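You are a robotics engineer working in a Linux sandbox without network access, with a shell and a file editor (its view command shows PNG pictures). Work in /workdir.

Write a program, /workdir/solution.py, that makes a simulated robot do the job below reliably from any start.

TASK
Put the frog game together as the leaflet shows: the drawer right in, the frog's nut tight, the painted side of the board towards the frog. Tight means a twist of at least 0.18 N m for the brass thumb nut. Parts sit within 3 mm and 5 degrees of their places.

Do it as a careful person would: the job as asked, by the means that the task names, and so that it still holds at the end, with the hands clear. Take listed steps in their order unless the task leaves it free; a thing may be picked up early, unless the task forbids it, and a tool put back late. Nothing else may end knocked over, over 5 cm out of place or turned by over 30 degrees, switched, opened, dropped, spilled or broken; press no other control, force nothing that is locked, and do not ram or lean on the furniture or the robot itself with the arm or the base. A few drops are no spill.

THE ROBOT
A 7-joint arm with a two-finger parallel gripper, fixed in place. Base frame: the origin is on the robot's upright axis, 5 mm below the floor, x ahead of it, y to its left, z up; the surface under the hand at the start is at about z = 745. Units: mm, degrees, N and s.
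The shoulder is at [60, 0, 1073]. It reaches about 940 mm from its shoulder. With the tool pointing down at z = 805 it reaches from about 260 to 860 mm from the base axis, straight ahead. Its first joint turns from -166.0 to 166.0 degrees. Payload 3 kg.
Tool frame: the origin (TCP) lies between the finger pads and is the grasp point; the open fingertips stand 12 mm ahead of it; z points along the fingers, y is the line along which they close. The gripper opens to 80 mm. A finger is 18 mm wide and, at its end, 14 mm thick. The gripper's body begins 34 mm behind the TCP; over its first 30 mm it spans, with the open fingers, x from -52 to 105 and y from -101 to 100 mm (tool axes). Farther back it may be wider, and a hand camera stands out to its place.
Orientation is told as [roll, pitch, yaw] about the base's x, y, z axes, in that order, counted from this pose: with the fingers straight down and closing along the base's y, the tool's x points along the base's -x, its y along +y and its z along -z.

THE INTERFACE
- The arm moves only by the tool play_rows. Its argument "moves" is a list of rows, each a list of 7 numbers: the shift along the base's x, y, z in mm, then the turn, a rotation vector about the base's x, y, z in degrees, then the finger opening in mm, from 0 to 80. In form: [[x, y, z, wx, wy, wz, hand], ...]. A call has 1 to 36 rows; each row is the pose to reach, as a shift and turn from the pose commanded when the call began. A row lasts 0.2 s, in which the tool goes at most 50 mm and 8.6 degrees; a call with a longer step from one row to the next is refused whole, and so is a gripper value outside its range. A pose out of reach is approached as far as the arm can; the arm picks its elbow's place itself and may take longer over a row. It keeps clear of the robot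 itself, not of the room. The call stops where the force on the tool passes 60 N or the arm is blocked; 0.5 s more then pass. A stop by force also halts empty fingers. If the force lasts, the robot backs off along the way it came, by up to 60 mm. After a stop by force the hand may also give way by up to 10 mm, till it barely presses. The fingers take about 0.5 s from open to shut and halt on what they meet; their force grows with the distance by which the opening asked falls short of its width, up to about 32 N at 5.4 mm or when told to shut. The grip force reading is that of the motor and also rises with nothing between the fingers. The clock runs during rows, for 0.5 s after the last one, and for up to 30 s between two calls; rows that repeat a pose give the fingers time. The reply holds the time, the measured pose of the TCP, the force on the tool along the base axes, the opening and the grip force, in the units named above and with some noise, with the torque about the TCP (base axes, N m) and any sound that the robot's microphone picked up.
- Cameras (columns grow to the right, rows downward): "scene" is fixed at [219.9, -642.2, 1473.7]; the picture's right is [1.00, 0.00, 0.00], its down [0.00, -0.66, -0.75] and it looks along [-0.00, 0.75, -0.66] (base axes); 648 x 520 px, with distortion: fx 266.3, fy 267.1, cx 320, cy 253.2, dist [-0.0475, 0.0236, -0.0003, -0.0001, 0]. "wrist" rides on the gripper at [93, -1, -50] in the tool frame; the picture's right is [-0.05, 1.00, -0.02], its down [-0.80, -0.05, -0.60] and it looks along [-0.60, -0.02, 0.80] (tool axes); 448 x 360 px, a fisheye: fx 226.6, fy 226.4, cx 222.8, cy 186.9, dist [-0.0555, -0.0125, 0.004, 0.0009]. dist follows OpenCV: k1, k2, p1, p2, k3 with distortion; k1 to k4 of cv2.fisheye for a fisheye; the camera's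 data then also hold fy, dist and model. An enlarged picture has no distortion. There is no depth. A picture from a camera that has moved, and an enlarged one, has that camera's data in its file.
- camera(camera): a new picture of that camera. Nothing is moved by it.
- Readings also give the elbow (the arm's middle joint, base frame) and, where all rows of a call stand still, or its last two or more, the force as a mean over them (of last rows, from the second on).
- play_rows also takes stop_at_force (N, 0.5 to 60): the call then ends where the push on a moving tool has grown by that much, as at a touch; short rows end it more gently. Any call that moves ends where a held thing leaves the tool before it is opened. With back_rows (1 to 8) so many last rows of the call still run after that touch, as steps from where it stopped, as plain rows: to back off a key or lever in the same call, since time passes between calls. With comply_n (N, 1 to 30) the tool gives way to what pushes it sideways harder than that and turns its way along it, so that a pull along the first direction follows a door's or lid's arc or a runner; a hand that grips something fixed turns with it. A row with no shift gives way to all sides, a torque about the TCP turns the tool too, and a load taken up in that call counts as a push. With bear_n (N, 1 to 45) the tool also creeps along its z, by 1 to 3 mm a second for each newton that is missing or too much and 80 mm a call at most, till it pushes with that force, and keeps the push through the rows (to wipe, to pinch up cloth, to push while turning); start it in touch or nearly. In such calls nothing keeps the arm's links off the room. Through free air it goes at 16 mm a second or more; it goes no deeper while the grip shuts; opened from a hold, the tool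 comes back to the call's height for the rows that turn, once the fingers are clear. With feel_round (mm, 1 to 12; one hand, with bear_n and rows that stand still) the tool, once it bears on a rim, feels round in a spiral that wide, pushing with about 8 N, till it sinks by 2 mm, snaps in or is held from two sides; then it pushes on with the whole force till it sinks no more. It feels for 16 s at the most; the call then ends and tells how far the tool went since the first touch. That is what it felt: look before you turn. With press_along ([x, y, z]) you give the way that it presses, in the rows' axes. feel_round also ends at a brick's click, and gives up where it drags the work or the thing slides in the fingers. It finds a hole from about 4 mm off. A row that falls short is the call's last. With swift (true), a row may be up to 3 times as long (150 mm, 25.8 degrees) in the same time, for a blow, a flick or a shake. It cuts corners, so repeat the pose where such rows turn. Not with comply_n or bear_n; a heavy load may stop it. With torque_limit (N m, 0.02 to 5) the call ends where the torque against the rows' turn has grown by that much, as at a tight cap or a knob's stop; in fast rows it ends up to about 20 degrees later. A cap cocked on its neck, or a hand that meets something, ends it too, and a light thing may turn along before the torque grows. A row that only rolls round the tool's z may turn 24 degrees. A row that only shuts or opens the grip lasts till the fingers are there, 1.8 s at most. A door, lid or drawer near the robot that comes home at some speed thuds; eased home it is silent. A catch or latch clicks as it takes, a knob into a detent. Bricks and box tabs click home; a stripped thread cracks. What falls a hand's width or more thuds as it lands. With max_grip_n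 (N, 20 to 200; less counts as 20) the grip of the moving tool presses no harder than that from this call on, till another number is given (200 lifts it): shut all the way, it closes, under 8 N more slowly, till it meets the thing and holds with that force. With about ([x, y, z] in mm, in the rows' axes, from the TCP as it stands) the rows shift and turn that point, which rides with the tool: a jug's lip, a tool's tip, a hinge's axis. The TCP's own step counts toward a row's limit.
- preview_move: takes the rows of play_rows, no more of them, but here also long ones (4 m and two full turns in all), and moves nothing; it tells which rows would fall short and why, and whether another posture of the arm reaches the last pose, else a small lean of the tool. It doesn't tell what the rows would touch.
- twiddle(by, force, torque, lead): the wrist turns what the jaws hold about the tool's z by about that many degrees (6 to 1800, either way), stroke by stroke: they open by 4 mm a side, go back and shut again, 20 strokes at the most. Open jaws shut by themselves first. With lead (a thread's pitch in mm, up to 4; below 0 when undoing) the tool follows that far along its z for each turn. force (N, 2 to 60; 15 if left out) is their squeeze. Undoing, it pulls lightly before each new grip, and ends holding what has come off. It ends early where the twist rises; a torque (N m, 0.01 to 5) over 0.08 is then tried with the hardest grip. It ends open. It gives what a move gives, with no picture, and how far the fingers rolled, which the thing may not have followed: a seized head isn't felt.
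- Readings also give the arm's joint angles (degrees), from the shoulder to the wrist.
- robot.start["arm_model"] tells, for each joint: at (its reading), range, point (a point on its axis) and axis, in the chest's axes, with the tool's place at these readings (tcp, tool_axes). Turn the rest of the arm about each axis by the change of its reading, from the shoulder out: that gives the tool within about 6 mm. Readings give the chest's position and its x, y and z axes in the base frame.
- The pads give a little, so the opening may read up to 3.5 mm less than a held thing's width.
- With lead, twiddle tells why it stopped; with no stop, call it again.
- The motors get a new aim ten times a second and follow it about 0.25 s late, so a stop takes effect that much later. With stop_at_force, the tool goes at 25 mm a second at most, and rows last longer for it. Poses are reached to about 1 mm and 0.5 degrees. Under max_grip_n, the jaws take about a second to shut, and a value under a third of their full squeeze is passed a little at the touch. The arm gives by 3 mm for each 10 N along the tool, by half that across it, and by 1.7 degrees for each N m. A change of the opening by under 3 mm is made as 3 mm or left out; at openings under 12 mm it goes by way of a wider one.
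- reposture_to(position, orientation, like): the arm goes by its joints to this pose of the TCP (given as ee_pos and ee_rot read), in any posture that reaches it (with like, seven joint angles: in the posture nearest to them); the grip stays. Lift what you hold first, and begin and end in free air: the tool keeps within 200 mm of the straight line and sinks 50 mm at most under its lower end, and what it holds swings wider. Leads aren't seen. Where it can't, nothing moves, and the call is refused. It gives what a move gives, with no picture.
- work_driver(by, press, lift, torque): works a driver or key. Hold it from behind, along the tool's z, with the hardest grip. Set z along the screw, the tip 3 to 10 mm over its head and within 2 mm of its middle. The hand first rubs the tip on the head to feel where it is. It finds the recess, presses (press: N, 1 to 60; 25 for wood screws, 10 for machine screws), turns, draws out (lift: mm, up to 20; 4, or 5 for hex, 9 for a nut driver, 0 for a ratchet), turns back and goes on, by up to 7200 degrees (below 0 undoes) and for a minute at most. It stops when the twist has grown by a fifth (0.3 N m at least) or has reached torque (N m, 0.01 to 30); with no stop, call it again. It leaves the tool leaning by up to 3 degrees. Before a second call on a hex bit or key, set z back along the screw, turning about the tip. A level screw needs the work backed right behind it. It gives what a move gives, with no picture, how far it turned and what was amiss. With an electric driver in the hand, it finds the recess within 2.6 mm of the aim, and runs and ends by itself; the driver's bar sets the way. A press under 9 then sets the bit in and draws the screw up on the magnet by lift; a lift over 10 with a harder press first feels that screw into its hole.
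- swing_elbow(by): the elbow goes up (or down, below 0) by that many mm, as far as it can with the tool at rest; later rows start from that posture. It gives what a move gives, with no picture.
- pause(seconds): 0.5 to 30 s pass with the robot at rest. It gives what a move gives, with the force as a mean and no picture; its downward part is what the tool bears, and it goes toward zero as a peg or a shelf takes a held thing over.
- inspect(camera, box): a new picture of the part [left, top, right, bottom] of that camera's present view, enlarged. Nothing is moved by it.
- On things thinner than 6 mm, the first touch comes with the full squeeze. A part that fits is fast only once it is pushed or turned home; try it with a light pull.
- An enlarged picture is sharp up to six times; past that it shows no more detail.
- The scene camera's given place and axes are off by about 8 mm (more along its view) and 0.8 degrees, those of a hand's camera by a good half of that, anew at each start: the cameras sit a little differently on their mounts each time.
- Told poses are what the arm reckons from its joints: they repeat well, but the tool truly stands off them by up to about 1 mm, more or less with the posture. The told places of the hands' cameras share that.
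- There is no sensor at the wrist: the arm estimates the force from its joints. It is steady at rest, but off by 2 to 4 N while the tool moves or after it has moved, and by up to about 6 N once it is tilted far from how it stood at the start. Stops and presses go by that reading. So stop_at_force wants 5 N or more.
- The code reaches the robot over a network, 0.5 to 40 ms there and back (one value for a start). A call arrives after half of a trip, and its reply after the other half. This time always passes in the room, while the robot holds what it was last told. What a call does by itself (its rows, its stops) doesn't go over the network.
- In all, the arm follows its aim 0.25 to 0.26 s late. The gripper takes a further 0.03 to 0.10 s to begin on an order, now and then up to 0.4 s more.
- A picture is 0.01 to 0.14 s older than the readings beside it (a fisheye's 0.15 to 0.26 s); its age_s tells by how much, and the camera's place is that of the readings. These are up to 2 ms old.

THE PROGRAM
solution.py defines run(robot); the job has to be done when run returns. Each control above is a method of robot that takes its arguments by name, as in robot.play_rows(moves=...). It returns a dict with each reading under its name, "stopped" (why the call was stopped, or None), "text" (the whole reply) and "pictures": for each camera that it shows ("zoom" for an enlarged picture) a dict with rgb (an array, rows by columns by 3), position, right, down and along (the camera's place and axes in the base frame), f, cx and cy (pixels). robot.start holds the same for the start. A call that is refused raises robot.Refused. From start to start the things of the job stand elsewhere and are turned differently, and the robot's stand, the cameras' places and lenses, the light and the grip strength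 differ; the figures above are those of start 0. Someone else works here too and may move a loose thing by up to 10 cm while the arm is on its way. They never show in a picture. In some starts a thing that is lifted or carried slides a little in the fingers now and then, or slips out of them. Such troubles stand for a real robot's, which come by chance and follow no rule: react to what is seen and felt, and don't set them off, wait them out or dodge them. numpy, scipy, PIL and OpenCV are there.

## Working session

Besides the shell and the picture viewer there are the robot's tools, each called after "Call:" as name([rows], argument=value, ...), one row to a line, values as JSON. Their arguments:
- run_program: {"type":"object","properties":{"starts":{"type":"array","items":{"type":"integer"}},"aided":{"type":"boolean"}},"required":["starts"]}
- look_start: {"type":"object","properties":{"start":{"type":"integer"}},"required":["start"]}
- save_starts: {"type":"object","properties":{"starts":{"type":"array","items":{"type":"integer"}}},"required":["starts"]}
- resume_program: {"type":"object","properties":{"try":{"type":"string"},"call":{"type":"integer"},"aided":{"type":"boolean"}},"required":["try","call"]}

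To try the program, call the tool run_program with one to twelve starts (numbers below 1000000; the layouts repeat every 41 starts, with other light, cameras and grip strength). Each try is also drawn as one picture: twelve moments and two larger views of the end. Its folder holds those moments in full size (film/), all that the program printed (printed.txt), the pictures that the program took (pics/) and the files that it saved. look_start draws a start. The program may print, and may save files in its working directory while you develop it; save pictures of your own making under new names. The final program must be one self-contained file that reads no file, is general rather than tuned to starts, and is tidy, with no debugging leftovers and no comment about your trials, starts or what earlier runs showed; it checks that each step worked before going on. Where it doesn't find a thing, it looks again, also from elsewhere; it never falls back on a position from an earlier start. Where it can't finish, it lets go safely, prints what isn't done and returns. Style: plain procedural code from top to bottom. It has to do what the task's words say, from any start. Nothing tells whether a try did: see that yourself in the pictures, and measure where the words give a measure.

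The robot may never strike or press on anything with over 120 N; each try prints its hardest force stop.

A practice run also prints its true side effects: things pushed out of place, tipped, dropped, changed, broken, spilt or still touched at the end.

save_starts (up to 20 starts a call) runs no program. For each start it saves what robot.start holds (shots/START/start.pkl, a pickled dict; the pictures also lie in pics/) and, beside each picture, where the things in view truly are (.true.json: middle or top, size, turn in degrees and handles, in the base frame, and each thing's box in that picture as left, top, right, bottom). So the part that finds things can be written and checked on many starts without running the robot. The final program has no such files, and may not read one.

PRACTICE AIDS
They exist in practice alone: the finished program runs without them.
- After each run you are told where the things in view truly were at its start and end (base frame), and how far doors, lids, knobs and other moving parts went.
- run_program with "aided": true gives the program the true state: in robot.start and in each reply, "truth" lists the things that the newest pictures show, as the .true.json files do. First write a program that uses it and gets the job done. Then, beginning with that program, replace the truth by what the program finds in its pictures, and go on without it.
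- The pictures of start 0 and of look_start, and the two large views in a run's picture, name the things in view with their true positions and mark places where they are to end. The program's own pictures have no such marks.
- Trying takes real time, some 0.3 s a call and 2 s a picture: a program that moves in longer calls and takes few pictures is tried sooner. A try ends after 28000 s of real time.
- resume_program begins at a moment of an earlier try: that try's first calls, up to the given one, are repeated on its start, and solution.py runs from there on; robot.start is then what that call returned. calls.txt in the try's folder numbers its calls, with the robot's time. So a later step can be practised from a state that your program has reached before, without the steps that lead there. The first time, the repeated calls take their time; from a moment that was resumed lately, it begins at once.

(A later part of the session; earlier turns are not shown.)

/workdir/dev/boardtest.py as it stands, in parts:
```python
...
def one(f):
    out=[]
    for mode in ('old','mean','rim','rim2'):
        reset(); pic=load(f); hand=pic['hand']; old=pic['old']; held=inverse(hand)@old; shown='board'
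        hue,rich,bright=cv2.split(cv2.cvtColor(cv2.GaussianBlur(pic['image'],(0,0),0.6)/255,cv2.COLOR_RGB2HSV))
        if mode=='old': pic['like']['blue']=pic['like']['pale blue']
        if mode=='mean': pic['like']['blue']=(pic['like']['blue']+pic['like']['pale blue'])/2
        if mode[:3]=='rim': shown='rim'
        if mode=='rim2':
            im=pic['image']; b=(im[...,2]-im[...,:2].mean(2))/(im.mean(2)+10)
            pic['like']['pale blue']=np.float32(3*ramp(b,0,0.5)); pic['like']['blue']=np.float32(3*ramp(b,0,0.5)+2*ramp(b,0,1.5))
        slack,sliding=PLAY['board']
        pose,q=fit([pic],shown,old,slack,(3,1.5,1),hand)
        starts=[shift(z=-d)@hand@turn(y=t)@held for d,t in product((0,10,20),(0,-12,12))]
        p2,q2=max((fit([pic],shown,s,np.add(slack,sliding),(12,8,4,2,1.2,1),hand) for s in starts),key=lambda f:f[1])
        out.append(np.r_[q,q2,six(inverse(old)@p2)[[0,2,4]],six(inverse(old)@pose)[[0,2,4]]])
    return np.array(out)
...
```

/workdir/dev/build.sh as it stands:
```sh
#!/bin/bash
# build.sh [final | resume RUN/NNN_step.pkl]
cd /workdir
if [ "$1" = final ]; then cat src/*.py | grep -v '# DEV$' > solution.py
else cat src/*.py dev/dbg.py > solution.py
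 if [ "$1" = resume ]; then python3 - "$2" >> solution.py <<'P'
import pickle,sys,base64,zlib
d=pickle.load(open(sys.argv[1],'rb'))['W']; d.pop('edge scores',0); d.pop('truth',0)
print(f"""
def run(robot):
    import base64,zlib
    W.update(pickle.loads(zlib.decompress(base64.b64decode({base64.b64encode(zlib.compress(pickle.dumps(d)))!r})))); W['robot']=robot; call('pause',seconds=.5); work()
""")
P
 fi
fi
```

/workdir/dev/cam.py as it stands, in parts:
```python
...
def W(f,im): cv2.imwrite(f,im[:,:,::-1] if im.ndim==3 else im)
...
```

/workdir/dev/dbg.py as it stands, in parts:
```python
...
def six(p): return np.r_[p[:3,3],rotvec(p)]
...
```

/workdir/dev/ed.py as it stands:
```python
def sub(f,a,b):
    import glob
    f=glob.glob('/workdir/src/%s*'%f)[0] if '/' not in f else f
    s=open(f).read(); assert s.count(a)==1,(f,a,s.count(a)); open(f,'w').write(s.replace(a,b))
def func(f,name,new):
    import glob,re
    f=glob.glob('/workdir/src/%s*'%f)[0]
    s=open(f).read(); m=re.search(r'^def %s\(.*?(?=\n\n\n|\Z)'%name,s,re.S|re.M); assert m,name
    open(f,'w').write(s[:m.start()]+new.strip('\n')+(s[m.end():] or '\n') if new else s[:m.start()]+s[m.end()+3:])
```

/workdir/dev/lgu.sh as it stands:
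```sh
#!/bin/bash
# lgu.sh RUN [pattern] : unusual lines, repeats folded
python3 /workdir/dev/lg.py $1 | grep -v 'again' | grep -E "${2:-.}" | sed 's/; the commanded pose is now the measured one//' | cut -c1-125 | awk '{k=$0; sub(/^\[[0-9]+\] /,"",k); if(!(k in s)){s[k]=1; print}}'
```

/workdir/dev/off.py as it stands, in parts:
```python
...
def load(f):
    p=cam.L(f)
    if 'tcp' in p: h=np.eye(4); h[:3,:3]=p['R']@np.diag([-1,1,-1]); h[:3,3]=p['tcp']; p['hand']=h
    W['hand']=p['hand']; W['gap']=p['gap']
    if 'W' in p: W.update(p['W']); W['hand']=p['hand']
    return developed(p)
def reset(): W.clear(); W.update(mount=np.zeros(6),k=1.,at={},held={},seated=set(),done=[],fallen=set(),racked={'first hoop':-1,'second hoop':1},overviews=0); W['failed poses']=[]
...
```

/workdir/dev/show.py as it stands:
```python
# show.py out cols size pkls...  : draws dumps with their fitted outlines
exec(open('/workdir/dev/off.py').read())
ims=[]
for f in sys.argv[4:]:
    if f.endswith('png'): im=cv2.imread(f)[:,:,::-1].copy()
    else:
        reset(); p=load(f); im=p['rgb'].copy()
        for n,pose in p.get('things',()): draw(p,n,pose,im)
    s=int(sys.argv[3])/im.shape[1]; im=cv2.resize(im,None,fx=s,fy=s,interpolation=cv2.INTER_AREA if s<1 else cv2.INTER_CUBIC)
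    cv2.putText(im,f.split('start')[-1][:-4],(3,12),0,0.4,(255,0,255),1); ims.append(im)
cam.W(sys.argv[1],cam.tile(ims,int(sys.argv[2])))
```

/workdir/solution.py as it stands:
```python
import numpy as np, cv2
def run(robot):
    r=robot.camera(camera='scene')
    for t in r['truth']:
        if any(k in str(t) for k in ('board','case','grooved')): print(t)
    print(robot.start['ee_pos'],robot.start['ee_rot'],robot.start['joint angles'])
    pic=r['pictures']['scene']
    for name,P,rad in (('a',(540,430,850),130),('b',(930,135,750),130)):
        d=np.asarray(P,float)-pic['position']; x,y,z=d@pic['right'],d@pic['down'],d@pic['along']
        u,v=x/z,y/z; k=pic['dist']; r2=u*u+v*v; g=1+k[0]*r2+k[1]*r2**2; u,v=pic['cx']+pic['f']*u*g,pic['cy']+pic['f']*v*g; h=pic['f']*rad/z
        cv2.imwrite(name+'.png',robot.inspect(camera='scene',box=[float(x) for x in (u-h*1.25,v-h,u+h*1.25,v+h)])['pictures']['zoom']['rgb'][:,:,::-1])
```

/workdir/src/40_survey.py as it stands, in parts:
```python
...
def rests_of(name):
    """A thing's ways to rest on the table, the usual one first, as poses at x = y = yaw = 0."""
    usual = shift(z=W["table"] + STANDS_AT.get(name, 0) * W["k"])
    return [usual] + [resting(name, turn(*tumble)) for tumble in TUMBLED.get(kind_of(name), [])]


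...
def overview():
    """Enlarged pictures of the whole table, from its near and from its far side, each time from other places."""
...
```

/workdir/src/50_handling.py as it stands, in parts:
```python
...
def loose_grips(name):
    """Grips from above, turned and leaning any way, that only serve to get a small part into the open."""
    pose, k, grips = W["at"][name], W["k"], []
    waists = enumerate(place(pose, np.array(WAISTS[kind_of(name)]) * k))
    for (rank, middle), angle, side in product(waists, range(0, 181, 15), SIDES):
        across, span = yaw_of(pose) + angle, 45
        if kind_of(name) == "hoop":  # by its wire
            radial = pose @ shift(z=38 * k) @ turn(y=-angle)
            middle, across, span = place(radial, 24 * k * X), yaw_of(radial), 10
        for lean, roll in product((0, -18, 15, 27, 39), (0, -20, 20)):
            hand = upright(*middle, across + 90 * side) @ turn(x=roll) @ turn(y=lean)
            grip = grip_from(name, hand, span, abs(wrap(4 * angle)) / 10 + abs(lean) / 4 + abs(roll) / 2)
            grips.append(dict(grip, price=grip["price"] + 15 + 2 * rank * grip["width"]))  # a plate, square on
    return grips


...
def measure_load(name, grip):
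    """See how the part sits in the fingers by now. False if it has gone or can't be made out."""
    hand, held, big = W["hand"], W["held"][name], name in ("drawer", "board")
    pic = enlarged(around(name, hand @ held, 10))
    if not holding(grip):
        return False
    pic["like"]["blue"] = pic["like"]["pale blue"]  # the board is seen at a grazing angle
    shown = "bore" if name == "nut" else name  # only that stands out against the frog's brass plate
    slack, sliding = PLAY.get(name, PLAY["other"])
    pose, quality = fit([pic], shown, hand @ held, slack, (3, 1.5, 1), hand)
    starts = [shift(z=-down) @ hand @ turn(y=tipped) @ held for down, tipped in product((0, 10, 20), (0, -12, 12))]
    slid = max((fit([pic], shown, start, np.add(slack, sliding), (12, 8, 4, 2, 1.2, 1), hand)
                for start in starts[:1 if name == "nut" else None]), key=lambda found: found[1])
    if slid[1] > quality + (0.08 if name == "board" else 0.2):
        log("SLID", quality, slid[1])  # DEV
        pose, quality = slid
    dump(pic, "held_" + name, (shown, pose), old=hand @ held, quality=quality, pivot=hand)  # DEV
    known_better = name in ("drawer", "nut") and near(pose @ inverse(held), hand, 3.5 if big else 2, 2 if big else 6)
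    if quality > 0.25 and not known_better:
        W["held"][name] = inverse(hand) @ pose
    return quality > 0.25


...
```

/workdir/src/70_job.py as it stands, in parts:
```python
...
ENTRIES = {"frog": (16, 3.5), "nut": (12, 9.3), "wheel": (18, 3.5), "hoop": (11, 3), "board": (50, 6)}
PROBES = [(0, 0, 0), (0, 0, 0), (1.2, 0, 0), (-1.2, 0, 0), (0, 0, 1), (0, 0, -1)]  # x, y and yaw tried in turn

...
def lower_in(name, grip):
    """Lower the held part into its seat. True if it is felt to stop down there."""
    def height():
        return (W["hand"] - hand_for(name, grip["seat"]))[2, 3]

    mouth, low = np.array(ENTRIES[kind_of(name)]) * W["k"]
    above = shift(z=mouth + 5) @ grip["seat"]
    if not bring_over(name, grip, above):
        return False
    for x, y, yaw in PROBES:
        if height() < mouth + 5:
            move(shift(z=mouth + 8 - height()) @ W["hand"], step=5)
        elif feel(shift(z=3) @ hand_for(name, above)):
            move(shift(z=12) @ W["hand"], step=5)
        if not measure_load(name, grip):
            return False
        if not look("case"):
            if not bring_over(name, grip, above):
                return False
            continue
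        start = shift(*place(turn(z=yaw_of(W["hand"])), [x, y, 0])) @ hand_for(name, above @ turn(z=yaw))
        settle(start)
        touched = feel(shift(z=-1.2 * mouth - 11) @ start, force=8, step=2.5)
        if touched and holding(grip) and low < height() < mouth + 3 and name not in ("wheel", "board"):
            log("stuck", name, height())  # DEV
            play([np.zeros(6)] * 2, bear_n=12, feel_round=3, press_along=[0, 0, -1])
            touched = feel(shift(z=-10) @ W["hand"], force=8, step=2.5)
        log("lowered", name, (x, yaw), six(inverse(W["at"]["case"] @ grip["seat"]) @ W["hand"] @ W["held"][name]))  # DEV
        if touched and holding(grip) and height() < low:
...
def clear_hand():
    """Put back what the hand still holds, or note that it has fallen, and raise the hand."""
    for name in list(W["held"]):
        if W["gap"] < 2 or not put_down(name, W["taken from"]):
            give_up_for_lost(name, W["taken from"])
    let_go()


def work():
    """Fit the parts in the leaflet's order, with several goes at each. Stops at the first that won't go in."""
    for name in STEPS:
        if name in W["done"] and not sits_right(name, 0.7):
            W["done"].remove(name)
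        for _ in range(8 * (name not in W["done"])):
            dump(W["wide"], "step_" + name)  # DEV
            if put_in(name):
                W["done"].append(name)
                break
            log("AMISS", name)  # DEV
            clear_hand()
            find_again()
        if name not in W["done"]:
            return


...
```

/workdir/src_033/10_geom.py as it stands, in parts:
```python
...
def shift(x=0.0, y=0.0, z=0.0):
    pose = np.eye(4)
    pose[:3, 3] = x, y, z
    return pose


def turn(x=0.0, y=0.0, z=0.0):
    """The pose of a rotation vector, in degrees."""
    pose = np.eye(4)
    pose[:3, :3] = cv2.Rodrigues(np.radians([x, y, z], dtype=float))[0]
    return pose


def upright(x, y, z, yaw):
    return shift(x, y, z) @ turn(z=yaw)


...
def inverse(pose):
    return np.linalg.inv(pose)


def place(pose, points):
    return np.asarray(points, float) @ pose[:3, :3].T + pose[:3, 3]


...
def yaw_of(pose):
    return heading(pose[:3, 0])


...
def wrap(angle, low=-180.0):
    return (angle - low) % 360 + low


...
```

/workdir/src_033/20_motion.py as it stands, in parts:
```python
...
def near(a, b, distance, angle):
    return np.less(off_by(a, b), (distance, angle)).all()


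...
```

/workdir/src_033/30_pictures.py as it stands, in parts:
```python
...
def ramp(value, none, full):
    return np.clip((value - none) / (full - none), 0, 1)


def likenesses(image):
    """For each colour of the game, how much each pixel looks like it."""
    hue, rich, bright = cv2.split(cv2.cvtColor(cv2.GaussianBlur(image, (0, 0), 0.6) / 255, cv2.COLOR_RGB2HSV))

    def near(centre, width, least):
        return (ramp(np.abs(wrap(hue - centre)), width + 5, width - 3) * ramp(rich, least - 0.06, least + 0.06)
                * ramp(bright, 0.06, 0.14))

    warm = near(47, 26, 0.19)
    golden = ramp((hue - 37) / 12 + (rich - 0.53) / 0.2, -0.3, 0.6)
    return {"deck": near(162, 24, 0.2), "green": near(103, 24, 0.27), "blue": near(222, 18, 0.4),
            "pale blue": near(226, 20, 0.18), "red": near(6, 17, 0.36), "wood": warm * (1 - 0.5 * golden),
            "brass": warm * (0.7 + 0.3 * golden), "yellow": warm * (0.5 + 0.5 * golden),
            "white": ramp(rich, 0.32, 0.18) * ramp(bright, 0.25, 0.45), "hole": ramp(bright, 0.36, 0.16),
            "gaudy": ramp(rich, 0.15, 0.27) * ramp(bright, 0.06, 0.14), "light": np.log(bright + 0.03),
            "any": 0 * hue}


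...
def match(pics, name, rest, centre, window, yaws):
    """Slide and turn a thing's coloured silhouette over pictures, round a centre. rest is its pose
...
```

View /tmp/a.png

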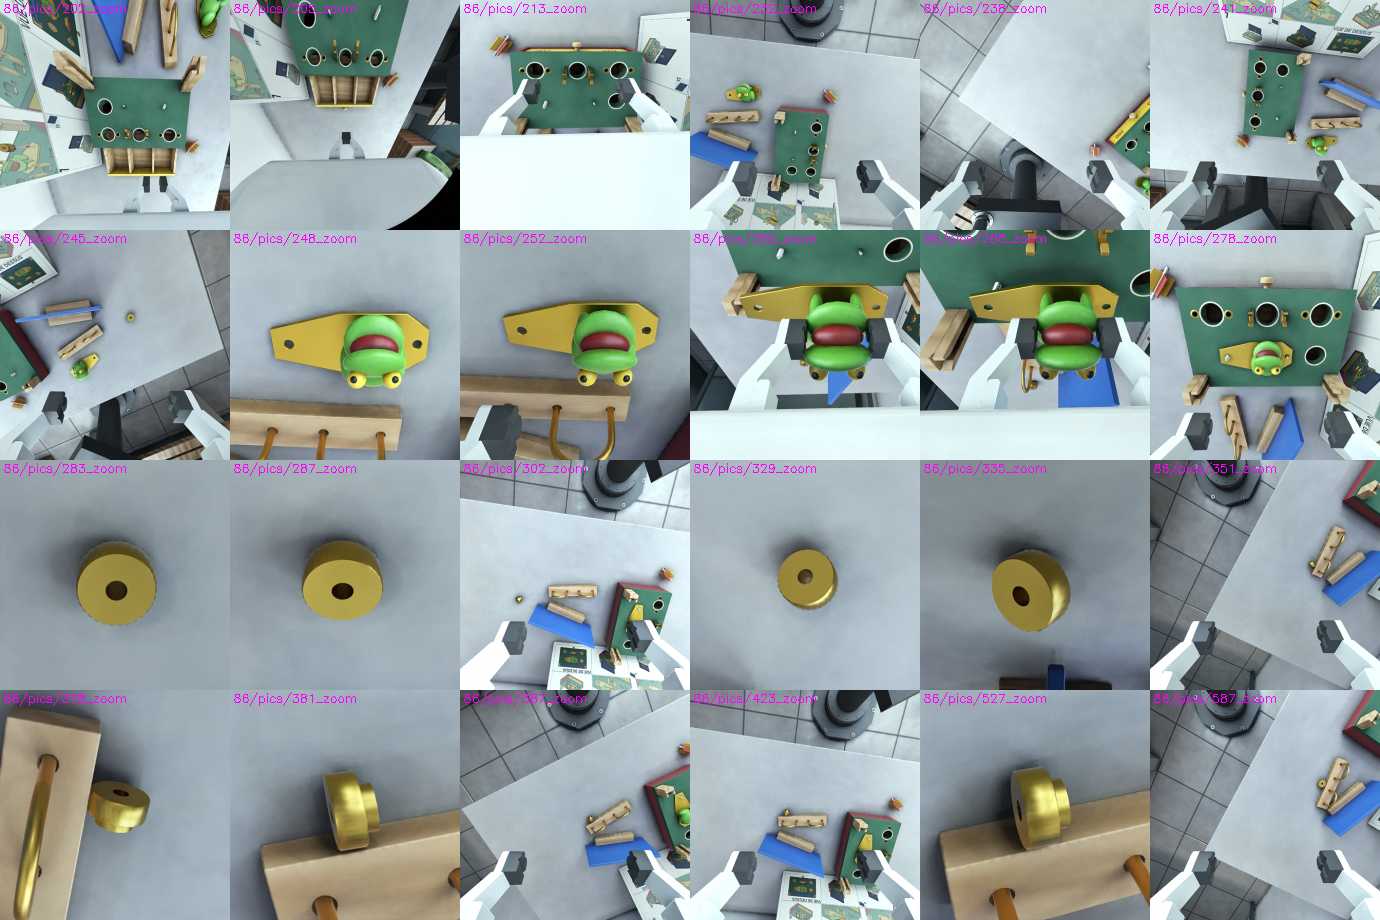

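```bash
cd /workdir && grep -E '^\[(10[6-9]|11[0-9]|12[01])\]' runs/037_start91/log.txt | cut -c1-260; sed -n 105,116p runs/037_start91/calls.txt | tr '\n' ';'; grep -h 'passed its limit' runs/*/log.txt | cut -c1-50,150-260; python3 dev/show.py /tmp/a.png 6 230 $(ls runs/036_start91/pics/*zoom.png | sed -n 14,25p)
```

```text
[106] room 34.99 0.10 3977.86
[106] slide 16 0.00
[109] 109_look_case [-0.15 -1.34  0.18  0.   -0.   -0.15] 0.94
[112] play_rows stopped in row 2: the force on the tool passed its limit at 60 N (the readings are from after the stop); the c [] [456.3 217.3 813.5] [-19.5  -3.4  27.9] gap 43.80 j 24.90 -55.40
[112] in holes 41.21
[115] slid None 40.64 [-0.8  6.5  0.6] [-0.94  1.44 -1.12]
[121] 121_look_case [-1.63 -1.19  0.21  0.   -0.01  0.07] 0.92
[121] room 5.86 5.86 5.86
[121] plan drawer 10.86 (array([ 39.86, -15.  ,  29.58,  18.82,  18.82, -88.56]), np.float64(0.0))
105 207.5 s play_rows;106 209.2 s play_rows;107 216.4 s play_rows;108 217.4 s pause;109 217.5 s inspect;110 218.8 s play_rows;111 223.8 s play_rows;112 225.2 s play_rows;113 233.1 s play_rows;114 240.8 s play_rows;115 246.9 s play_rows;116 247.9 s play_rows;[60] play_rows stopped in row 29: the force on the[-1.  -1.1  1.3] gap 43.50 j 4.80 107.20
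[60] slid stopped in row 29: the force on the toolsured one 40.54 [-1.  -1.1  1.3] [0.09 0.01 0.04]
[101] play_rows stopped in row 3: the force on the [-3.9 -5.1  0.8] gap 43.70 j 3.00 -63.80
[101] slid stopped in row 3: the force on the toolsured one 40.97 [-3.9 -5.1  0.8] [ 0.46 -0.51  0.1 ]
[114] play_rows stopped in row 4: the force on the [-1.8 -2.5 -0.5] gap 43.70 j 4.20 -66.10
[114] slid stopped in row 4: the force on the toolsured one 40.97 [-1.8 -2.5 -0.5] [ 0.32 -0.72  0.02]
[127] play_rows stopped in row 6: the force on the [-0.7 -0.3  0.4] gap 43.70 j 6.10 -72.40
[127] slid stopped in row 6: the force on the toolsured one 40.97 [-0.7 -0.3  0.4] [-0.05 -0.05  0.07]
[140] play_rows stopped in row 5: the force on the [-1.3 -1.9 -1.5] gap 43.70 j 1.70 99.80
[140] slid stopped in row 5: the force on the toolsured one 40.97 [-1.3 -1.9 -1.5] [ 0.1  -0.39  0.05]
[153] play_rows stopped in row 3: the force on the [-2.1 -1.   0.2] gap 43.70 j 2.80 97.70
[153] slid stopped in row 3: the force on the toolsured one 40.97 [-2.1 -1.   0.2] [-0.09 -0.02  0.09]
[166] play_rows stopped in row 9: the force on the [-2.7 -1.8 -0.2] gap 43.70 j 5.60 86.90
[166] slid stopped in row 9: the force on the toolsured one 40.97 [-2.7 -1.8 -0.2] [ 0.21 -0.23  0.28]
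[217] play_rows stopped in row 2: the force on the [-1.9 -0.3 -0.4] gap 43.90 j 64.90 -5.70
[217] slid stopped in row 2: the force on the toolsured one 41.16 [-1.9 -0.3 -0.4] [-0.03 -0.22 -0.01]
[59] play_rows stopped in row 35: the force on the[-0.2  3.4  0.7] gap 44.80 j 17.20 -75.70
[59] slid stopped in row 35: the force on the toolsured one 43.29 [-0.2  3.4  0.7] [ 0.01  0.14 -0.64]
[60] play_rows stopped in row 36: the force on the[-2.1  2.4 -2.5] gap 43.20 j -2.10 89.30
[60] slid stopped in row 36: the force on the toolsured one 40.27 [-2.1  2.4 -2.5] [ 0.03 -0.66 -0.33]
[112] play_rows stopped in row 2: the force on the [-19.5  -3.4  27.9] gap 43.80 j 24.90 -55.40
```

View /tmp/a.png

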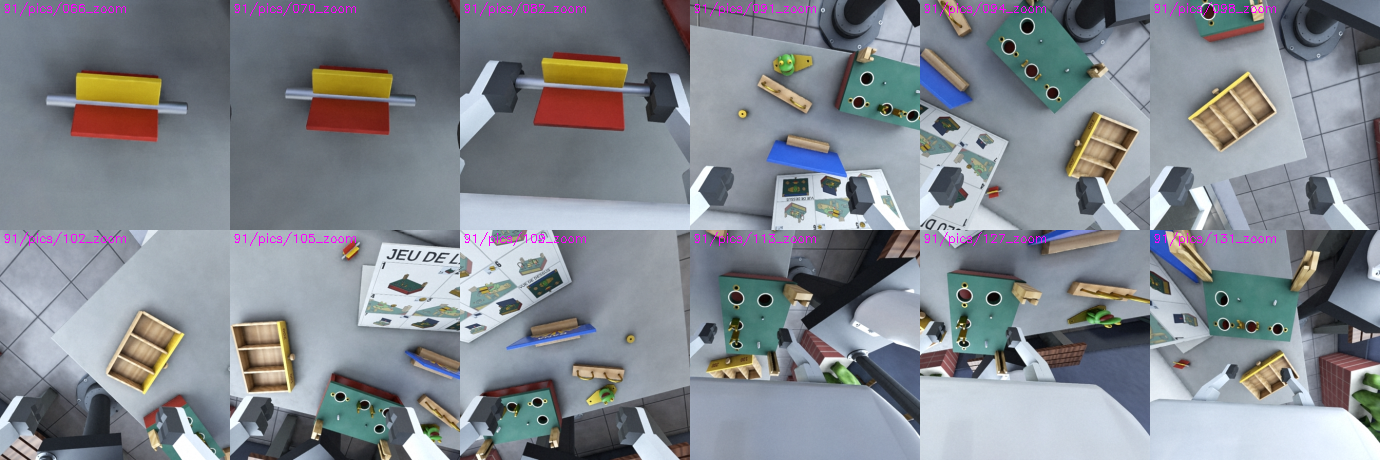

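```bash
cd /workdir && python3 - <<'E'
s=open('dev/boardtest.py').read()
s=s.replace("('old','mean','rim','rim2')","('old','g1','g2','rim2')").replace("        if mode[:3]=='rim'","""        if mode[0]=='g':
            im=pic['image']; b=(im[...,2]-im[...,:2].mean(2))/(im.mean(2)+10)
            pic['like']['blue']=np.float32(3*ramp(b,0,1.0)) if mode=='g1' else np.float32(ramp(np.abs(wrap(hue-226)),25,17)*ramp(bright,0.06,0.14)*5*ramp(rich,0.12,0.72))
        if mode[:3]=='rim'""")
open('dev/boardtest.py','w').write(s)
E
OMP_NUM_THREADS=1 python3 dev/boardtest.py; python3 - <<'E'
import pickle,numpy as np
np.set_printoptions(precision=1,suppress=True,linewidth=200)
fs,R=pickle.load(open('/tmp/bt.pkl','rb'))
for f,r in zip(fs,R):
    if r[0,1]<0.8 or abs(r[1:3,2]).max()>1.7 or abs(r[1:3,4]).max()>0.9 or (r[1:3,1]-r[1:3,0]).max()>0.08:
        print(f[14:-15].replace('_start','-'),*[f"| {x[0]:.2f} {x[1]:.2f} {x[2:5]}" for x in r[[0,1,2]]])
E
```

```text
58
0 med [ 0.91  0.96 -0.16 -1.05 -0.    0.03 -0.06 -0.06] 
  p80 [0.09 0.06 0.96 2.19 0.54 0.83 0.35 0.39] p90 [0.22 0.22 1.35 3.27 0.79 1.21 0.46 0.52]
1 med [ 0.93  0.97 -0.09 -0.92 -0.01  0.03 -0.05 -0.04] 
  p80 [0.07 0.04 0.94 2.08 0.5  0.88 0.34 0.41] p90 [0.17 0.09 1.37 3.51 0.73 1.21 0.45 0.5 ]
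2 med [ 0.91  0.97 -0.16 -1.01  0.01  0.05 -0.06 -0.06] 
  p80 [0.09 0.06 0.97 2.15 0.51 0.83 0.35 0.41] p90 [0.21 0.21 1.33 3.23 0.76 1.19 0.46 0.52]
3 med [ 0.84  0.9  -0.16 -1.48  0.02  0.04  0.03  0.01] 
  p80 [0.1  0.08 1.16 2.56 0.49 0.93 0.35 0.4 ] p90 [0.17 0.13 1.4  3.18 0.63 1.35 0.57 0.68]
021-9/598 | 0.84 0.93 [ 0.1 -2.6  0.2] | 0.85 0.93 [ 0.1 -2.7  0.3] | 0.84 0.93 [ 0.1 -2.6  0.2]
022-15/367 | 0.99 0.99 [-0.5 -4.2 -0.6] | 0.96 0.98 [-0.8 -6.7 -1.2] | 0.99 0.99 [-0.5 -4.2 -0.6]
022-19/1008 | 0.83 0.99 [-2.7 -2.1  0.7] | 0.83 0.99 [-2.7 -2.   0.7] | 0.83 0.99 [-2.7 -2.   0.7]
022-20/414 | 0.89 0.99 [ 1.  -2.4 -0.4] | 0.89 0.99 [ 1.  -2.4 -0.4] | 0.89 0.99 [ 1.  -2.4 -0.4]
022-25/452 | 0.76 0.77 [ 0.2 -1.1 -0.2] | 0.96 0.97 [ 0.2 -0.9 -0.1] | 0.76 0.77 [ 0.2 -1.1 -0.2]
026-34/448 | 0.72 0.73 [-0.  -0.4 -0.2] | 0.98 0.98 [-0.   0.4 -0.1] | 0.98 0.98 [ 0.   0.4 -0.1]
026-35/364 | 0.75 0.76 [-0.3  0.   0.1] | 0.78 0.78 [-0.3 -0.   0.1] | 0.75 0.76 [-0.3  0.   0.1]
026-39/431 | 0.74 0.74 [ 0.7 -0.4 -0.1] | 0.92 0.94 [ 0.6 -0.1 -0.1] | 0.74 0.75 [ 0.8 -1.  -0.1]
027-1/718 | 0.85 0.95 [ 0.2 -1.8 -0.1] | 0.88 0.98 [ 0.2 -1.6 -0.1] | 0.86 0.94 [ 0.3 -2.7 -0.5]
027-15/800 | 0.86 0.94 [-0.7 -1.3  0.3] | 0.86 0.97 [-0.9 -2.6  0.2] | 0.86 0.97 [-0.7 -1.3  0.3]
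028-40/426 | 0.88 0.96 [-0.4  2.4  0.1] | 0.88 0.96 [-0.4  2.4  0.1] | 0.88 0.96 [-0.4  2.4  0.1]
028-43/445 | 0.92 0.96 [-0.2  0.9  1.1] | 0.91 0.96 [-0.2  0.9  1.1] | 0.91 0.96 [-0.2  0.9  1.1]
028-47/373 | 0.67 0.72 [-9.  -7.8  6.3] | 0.85 0.84 [ 0.   1.1 -0.2] | 0.68 0.73 [-8.4 -6.8  6.1]
028-49/453 | 0.64 0.69 [-0.5 -3.3  0.2] | 0.71 0.75 [-0.4 -0.4  0.3] | 0.64 0.69 [-0.5 -3.3  0.2]
028-51/490 | 0.70 0.73 [ 1.1 -0.4 -0. ] | 0.70 0.73 [ 1.1 -1.7 -0.5] | 0.70 0.72 [ 1.1 -1.6 -0.5]
029-52/404 | 0.92 0.98 [ 0.5 -3.2 -0.9] | 0.92 0.98 [ 0.5 -3.2 -0.9] | 0.92 0.98 [ 0.5 -3.2 -0.9]
029-53/446 | 0.91 1.00 [-0.5  1.1  0.1] | 0.91 1.00 [-0.5  1.2  0.1] | 0.91 1.00 [-0.5  1.1  0.1]
029-56/363 | 0.89 1.00 [-0.1 -3.   0. ] | 0.89 1.00 [-0.1 -3.   0. ] | 0.89 1.00 [-0.1 -3.   0. ]
035-78/488 | 0.64 1.00 [  1.8 -18.7  -0.4] | 0.66 1.00 [  1.8 -18.8  -0.4] | 0.65 1.00 [  1.8 -18.7  -0.4]
035-79/366 | 0.98 0.99 [-1.  -6.2 -1.3] | 0.99 0.99 [-1.  -6.2 -1.3] | 0.98 0.97 [-0.4 -0.7 -0.1]
035-81/404 | 0.89 0.98 [-0.1  1.1 -0.1] | 0.89 0.98 [-0.1  1.1 -0.1] | 0.89 0.98 [-0.1  1.1 -0.1]
035-82/447 | 0.94 0.98 [-0.6 -7.4 -1.4] | 0.94 0.97 [-0.6 -7.4 -1.4] | 0.94 0.97 [-0.6 -7.4 -1.4]
035-83/442 | 0.91 0.93 [-0.4 -1.8 -0.5] | 0.94 0.96 [-0.4 -1.2 -0.4] | 0.87 0.97 [-0.4 -2.9 -0.6]
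037-86/427 | 0.46 0.93 [ -2.3 -14.9  -0.7] | 0.48 0.97 [ -1.8 -19.7   0.6] | 0.47 0.93 [ -2.3 -14.9  -0.7]
037-88/456 | 0.55 0.64 [-0.6 -0.3  1.2] | 0.73 0.74 [ 0.8  0.5 -0. ] | 0.55 0.67 [-0.7 -0.4  1.2]
037-91/491 | 0.51 0.49 [ 0.  -1.1  0.1] | 0.51 0.50 [ 0.8 -4.8 -0.3] | 0.51 0.50 [ 0.8 -4.8 -0.3]
```

```bash
cd /workdir && cp -r src /tmp/src_036 && python3 - <<'E'
exec(open('dev/ed.py').read())
sub('30','''"pale blue": near(226, 20, 0.18), "red": near(6, 17, 0.36), "wood": warm * (1 - 0.5 * golden),''',
'''"bluish": 3 * ramp((image[..., 2] - image[..., :2].mean(2)) / (image.mean(2) + 10), 0, 1),
            "red": near(6, 17, 0.36), "wood": warm * (1 - 0.5 * golden),''')
sub('50','pic["like"]["pale blue"]','pic["like"]["bluish"]')
sub('70','''PROBES = [(0, 0, 0), (0, 0, 0), (1.2, 0, 0), (-1.2, 0, 0), (0, 0, 1), (0, 0, -1)]  # x, y and yaw tried in turn''',
'''# Where a part won't go in, these shifts along the hand's x and these turns are tried.
PROBES = [(0, 0), (0, 0), (1.2, 0), (-1.2, 0), (0, 1), (0, -1), (2.6, 0), (-2.6, 0), (4, 0), (-4, 0)]''')
sub('70','for x, y, yaw in PROBES:','for x, yaw in PROBES:')
sub('70','''shift(*place(turn(z=yaw_of(W["hand"])), [x, y, 0]))''','''shift(*place(turn(z=yaw_of(W["hand"])), x * X))''')
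sub('50','''            hand = upright(*middle, across + 90 * side) @ turn(x=roll) @ turn(y=lean)
''','''            aside = shift(np.clip(lean / 3, -6, 6))  # keeps the fingertips off what the hand leans away from
            hand = upright(*middle, across + 90 * side) @ aside @ turn(x=roll) @ turn(y=lean)
''')
sub('70','range(8 * (name not in W["done"]))','range(12 * (name not in W["done"]))')
sub('70','''    for name in list(W["held"]):
        if W["gap"] < 2 or not put_down''','''    for name in list(W["held"]):
        if name == "board" and W["gap"] > 2:  # its block may have come along a little as it was drawn out
            pics, old = overview(), W["at"]["groove"]
            pose = match(pics, "groove", rests_of("groove")[0], old[:3, 3], 70, yaw_of(old) + np.arange(-30, 31, 3))[1]
            W["at"]["groove"] = fit(pics, "groove", pose, FLAT, (8, 4, 2))[0]
            W["taken from"] = W["at"]["groove"] @ shift(z=STANDS_AT["board"] * W["k"])
        if W["gap"] < 2 or not put_down''')
E
ls runs/037_start88/*step_board.pkl | head -1; dev/build.sh resume runs/037_start88/441_step_board.pkl
```

```text
runs/037_start88/441_step_board.pkl
```

Call:
resume_program(try="037_start88", call=441)

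```text
start 88: the program ran to its end; ended at 1040 s after 107 calls; force stops 0; side effects: none; picture: runs/039_start88/film.png
truly, at the start (base frame, mm): frog game case middle [604.0, 367.0, 801.0], turned 83.0 degrees; scoring drawer middle [365.0, 565.0, 764.0], turned -107.0 degrees; green frog middle [760.0, 90.0, 771.0], turned 148.0 degrees; paddle wheel middle [557.0, 613.0, 754.0], turned 52.0 degrees; painted back board middle [930.0, 135.0, 807.0], turned 118.0 degrees; brass hoop middle [634.0, 41.0, 780.0], turned 135.0 degrees; brass hoop middle [698.0, -23.0, 780.0], turned 135.0 degrees; brass thumb nut middle [746.0, -125.0, 748.0], turned 23.0 degrees; drilled block middle [666.0, 9.0, 750.0], turned -45.0 degrees
truly, at the end (base frame, mm): frog game case middle [563.0, 396.0, 801.0], turned 42.0 degrees; scoring drawer middle [572.0, 386.0, 773.0], turned 42.0 degrees; green frog middle [565.0, 419.0, 840.0], turned 42.0 degrees; paddle wheel middle [593.0, 362.0, 838.0], turned -138.0 degrees; painted back board middle [518.0, 446.0, 871.0], turned 42.0 degrees; brass hoop middle [653.0, 417.0, 832.0], turned -138.0 degrees; brass hoop middle [534.0, 309.0, 832.0], turned -138.0 degrees; brass thumb nut middle [596.0, 453.0, 821.0], turned -21.0 degrees; leaflet middle [874.0, 522.0, 867.0], turned -55.0 degrees; drilled block middle [667.0, 8.0, 750.0], turned -45.0 degrees
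```

```bash
cd /workdir && python3 dev/lg.py -a 039_start88 | grep -v look_case | cut -c1-130; cat > /tmp/t.py <<'E'
exec(open('/workdir/dev/off.py').read())
fs=sorted(glob.glob('/workdir/runs/037_start88/5[2-4]*_ov.pkl'))[:6]
reset(); pics=[load(f) for f in fs]; old=W['at']['groove']
s,pose,*_=match(pics, "groove", rests_of("groove")[0], old[:3, 3], 70, yaw_of(old) + np.arange(-30, 31, 3))
p,q=fit(pics,"groove",pose,FLAT,(8,4,2)); print(s,q,six(inverse(old)@p))
E
python3 /tmp/t.py
```

```text
== 039_start88
[447] sits drawer 0.90 0.28 0.05 False
[452] sits frog 0.46 1.49 0.05 False
[457] sits frog 0.57 0.82 0.05 False
[462] sits frog 0.56 1.24 0.05 False
[467] sits frog 0.46 1.65 0.05 False
[472] sits nut 0.52 0.29 0.06 False
[477] sits drawer 0.90 0.32 0.06 False
[482] sits wheel 0.98 0.63 0.06 False
[487] sits first hoop 0.68 0.23 0.06 False
[492] sits second hoop 0.69 0.05 0.06 False
[492] plan board 29.0 (([75.2, 0., 108.3, 18.3, 27.7, 174.99]), (0.0))
[495] 495_look_board [0.2 0.0 0. -0. 0. -0.22] 0.98
[500] grip board 7.7 8.0 [-0.3 -1.7 -2.8 0.0 0.0 -0.06]
[505] 505_held_board [0.1 -0.2 0.0 -0.0 -1.0 0.06] 0.61
[511] 511_held_board [0.0 0.1 0. 0.0 0.4 -0.19] 0.48
[518] play_rows row 9: TOUCH [574.1 494.9 959.4] [-1.8 0.4 -3.2] gap 7.90 j 37.60 -165.90
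[518] lowered board (0, 0) [-0.8 0.2 39.6 -0. 0.0 -0.25]
[521] 521_held_board [0.0 0.3 0. -0.0 -0.1 -0.14] 0.49
[528] play_rows row 10: TOUCH [573.1 494.3 957.4] [-2.7 1.2 -1.] gap 7.90 j 37.50 -166.00
[528] lowered board (0, 0) [-2.3 -0.3 37.8 -0.2 0.2 -0.05]
[531] 531_held_board [0.0 0.1 0.0 0.0 -0.0 0.06] 0.44
[535] play_rows row 27: TOUCH [573.8 494.7 916.6] [-1.1 -0.1 -0.2] gap 7.90 j 36.60 -165.60
[535] lowered board (1.2, 0) [-1.8 0.2 -2.7 0.1 0.3 -0.16]
[543] sits board 0.48 0.42 0.09 0.08
[548] sits drawer 0.88 0.48 0.09 False
0.42269752316497033 0.8676056338028169 [  0.07 -33.69  -0.02   0.     0.     0.09]
```

```bash
cd /workdir && python3 - <<'E'
import cv2,numpy as np
im=cv2.imread('runs/038_start88/a.png'); s=im.shape[1]/560; print(im.shape)
c=lambda x,y:cv2.resize(im[int((y-55)*s):int((y+55)*s),int((x-55)*s):int((x+55)*s)],(500,500),interpolation=cv2.INTER_CUBIC)
cv2.imwrite('/tmp/a.png',np.hstack([c(80,190),c(435,345)]))
E
grep -h 'lowered board' runs/0[23]*/log.txt | awk '{print $4,$5}' | sort | uniq -c; grep 'lowered board' runs/0[23]*/log.txt | tr -d '[]' | awk '$8>6' | cut -c6-110 | grep -v start88
```

```text
(520, 648, 3)
      4 (-1.2, 0)
      2 (0, -1)
     75 (0, 0)
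      4 (0, 1)
      5 (1.2, 0)
021_start9/log.txt:610 lowered board (0, 0)  0.48  0.18 48.83 -0.22 -0.38 -0.19
021_start9/log.txt:619 lowered board (0, 0)  0.02  0.04 48.46 -0.02 -0.38 -0.39
021_start9/log.txt:627 lowered board (1.2, 0) -1.27 -0.56 48.99 -0.22 -0.08 -0.19
021_start9/log.txt:637 lowered board (-1.2, 0)  0.7  -0.26 49.33 -0.12  0.12 -0.28
022_start19/log.txt:797 lowered board (0, 0) -0.33 -0.28  7.82 -0.35 -0.06 -0.07
028_start47/log.txt:385 lowered board (0, 0)  0.42 -0.45 36.62 -0.09 -0.12  0.08
028_start47/log.txt:395 lowered board (0, 0) -1.05  0.12 35.23  0.1   0.18 -0.16
028_start47/log.txt:405 lowered board (1.2, 0) -1.07 -0.15 37.1   0.1   0.04  0.13
028_start47/log.txt:415 lowered board (-1.2, 0)  0.88 -0.47 40.98 -0.21  0.04  0.12
028_start47/log.txt:425 lowered board (0, 1) -1.48  0.95 37.7   0.09  0.35  0.72
028_start47/log.txt:435 lowered board (0, -1) -1.   -1.11 37.98 -0.22  0.13 -0.75
```

View /tmp/a.png

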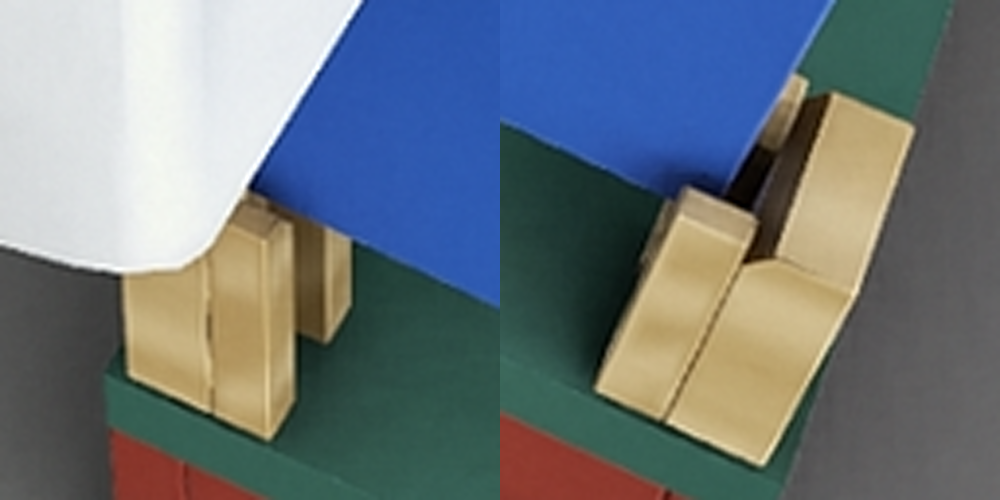

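```bash
cd /workdir && dev/build.sh resume $(ls runs/037_start86/*step_nut.pkl | head -1) && sed -i "s/call('pause',seconds=.5); work()/call('pause',seconds=.5); W['fallen'].add('nut'); find_again(); del STEPS[:2]; work()/" solution.py
```

```text
(no output)
```

Call:
resume_program(try="036_start86", call=337)

```text
start 86: the program ran to its end; ended at 1400 s after 354 calls; force stops 0; side effects: none; picture: runs/040_start86/film.png
truly, at the start (base frame, mm): frog game case middle [388.0, 604.0, 795.0], turned -49.0 degrees; scoring drawer middle [119.0, 763.0, 759.0], turned -110.0 degrees; green frog middle [542.0, 307.0, 766.0], turned -16.0 degrees; paddle wheel middle [249.0, 509.0, 750.0], turned 106.0 degrees; painted back board middle [632.0, 487.0, 802.0], turned 128.0 degrees; brass hoop middle [522.0, 435.0, 775.0], turned 154.0 degrees; brass hoop middle [600.0, 397.0, 775.0], turned 154.0 degrees; brass thumb nut middle [714.0, 312.0, 744.0], turned 153.0 degrees; drilled block middle [561.0, 416.0, 746.0], turned -26.0 degrees
truly, at the end (base frame, mm): frog game case middle [411.0, 603.0, 795.0], turned -124.0 degrees; scoring drawer middle [401.0, 611.0, 768.0], turned -125.0 degrees; green frog middle [415.0, 582.0, 833.0], turned -125.0 degrees; paddle wheel middle [376.0, 628.0, 831.0], turned 55.0 degrees; painted back board middle [465.0, 567.0, 862.0], turned -125.0 degrees; brass hoop middle [332.0, 564.0, 825.0], turned -125.0 degrees; brass hoop middle [419.0, 692.0, 825.0], turned -125.0 degrees; brass thumb nut middle [393.0, 543.0, 815.0], turned -105.0 degrees; leaflet middle [599.0, 769.0, 871.0], turned -35.0 degrees; drilled block middle [561.0, 416.0, 746.0], turned -26.0 degrees; grooved block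 middle [632.0, 487.0, 750.0], turned -52.0 degrees
```

```bash
cd /workdir && dev/lgu.sh 040_start86; cat dev/simdrop.py; dev/build.sh
```

```text
== 040_start86
[193] fallen nut 0.59
[203] lies nut [0.3 0.1 0.7 0.7] [588.9 370.0 749.8 78.2 50.9 46.3] 89.95
[203] aside nut 90 16 (41, ([566.6, 259.9, 749.8, 78.2, 50.9, 46.3]))
[219] play_rows row 21: the held thing left the tool [] [569.7 252.2 802.4] [-1.2 -0.1 -0.1] gap 0.00 j -32.60 -92.90
[219] AMISS nut
[240] fallen nut 0.69
[250] lies nut [0.3 0.3 0.8 0.8] [564.5 258.0 749.9 80.3 47.6 49.99] 89.44
[250] aside nut 12 16 (13, ([566.6, 259.9, 742.2, 10.8, 6.2, 59.77]))
[256] 256_look_nut [0.0 0. -0.3 0.0 2.0 0.02] 0.82
[279] lies nut [0.9 0.8 0.5 0.9] [566.1 260.2 737.6 0. -0. 76.74] 0.00
[421] 421_look_first_hoop [0.9 -0.2 0. -0. -0. -0.12] 0.46
[432] 432_held_first_hoop [0.2 -0.5 0.2 -0.0 0.3 -1.53] 0.75
[438] 438_held_first_hoop [-0.3 0.5 0. -0. -0.1 -1.8] 0.73
[455] 455_look_second_hoop [0.5 0. 0. -0. 0. -0.1] 0.45
# dry run of plans for fallen parts: simdrop.py SEED COUNT
import sys; A=sys.argv[1:]
exec(open('/workdir/dev/sim.py').read().split("if __name__=='__main__'")[0])
def see_how_it_lies(n,g):
    up=g[2,:3]; r=max(rests_of(n)[:2 if 'hoop' in n else None]+[resting(n,turn(x=-90))],key=lambda r:r[2,:3]@up+.1*(r[2,2]>.9)); d=g@inverse(r); W['at'][n]=upright(*g[:2,3],0,heading([d[0,0]+d[1,1],d[1,0]-d[0,1]]))@r; return True
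def screw_down(): return True
rng=np.random.default_rng(int(A[0]))
FS=[sorted(glob.glob(d+'/*step_frog.pkl'))[0] for d in glob.glob('/workdir/runs/02[026]_start*') if glob.glob(d+'/*step_frog.pkl')]; good=0
for rep in range(int(A[1])):
    n=rng.choice(A[2:] or ['frog','nut','first hoop','wheel']); n=str(n); f=rng.choice(FS); reset(); load(f); W['joints']=[0]*6+[-wrist_for(W['hand'])[1]]; W['seated']=set(W['seated'])
    for m in list(SEATS)[1:list(SEATS).index(n)]: W['at'][m]=W['at']['case']@seats_of(m)[0]; W['seated'].add(m)
    R=rests_of(n); j=1 if 'hoop' in n else (1+rep%(len(R)-1) if A[2:] else rng.integers(len(R))*(rng.random()<.6))
    for i in range(999):
        p=upright(*(W['at'][n][:2,3]+rng.normal(size=2)*50),0,rng.uniform(0,360))@R[j]
        if 0.5<gaps_round(n,p,all_but(n)).min()<19.9 or i>30 and gaps_round(n,p,all_but(n)).min()>.5: break
    W['at'][n]=p; W['fallen']={n}-{'wheel'}; W['racked'].pop(n,0); OUT.clear(); WARN.clear(); t0=time.time(); im,px=canvas(W['middle'],.27); paint(im,px,W['at'])
    ok=put_in(n); good+=ok
    if not ok or WARN or A[2:]: print(f.split('/')[3],n,j,ok,f'{time.time()-t0:.0f}s',*OUT[:4],*sorted(WARN),flush=True)
    if not ok: cv2.circle(im,tuple(px(p[None,:3,3])[0].astype(int).tolist()),16,(255,0,255)); IMS.append(im)
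print('good',good)
if IMS: cam.W(f'/tmp/d{A[0]}.png',cam.tile(IMS,4))
```

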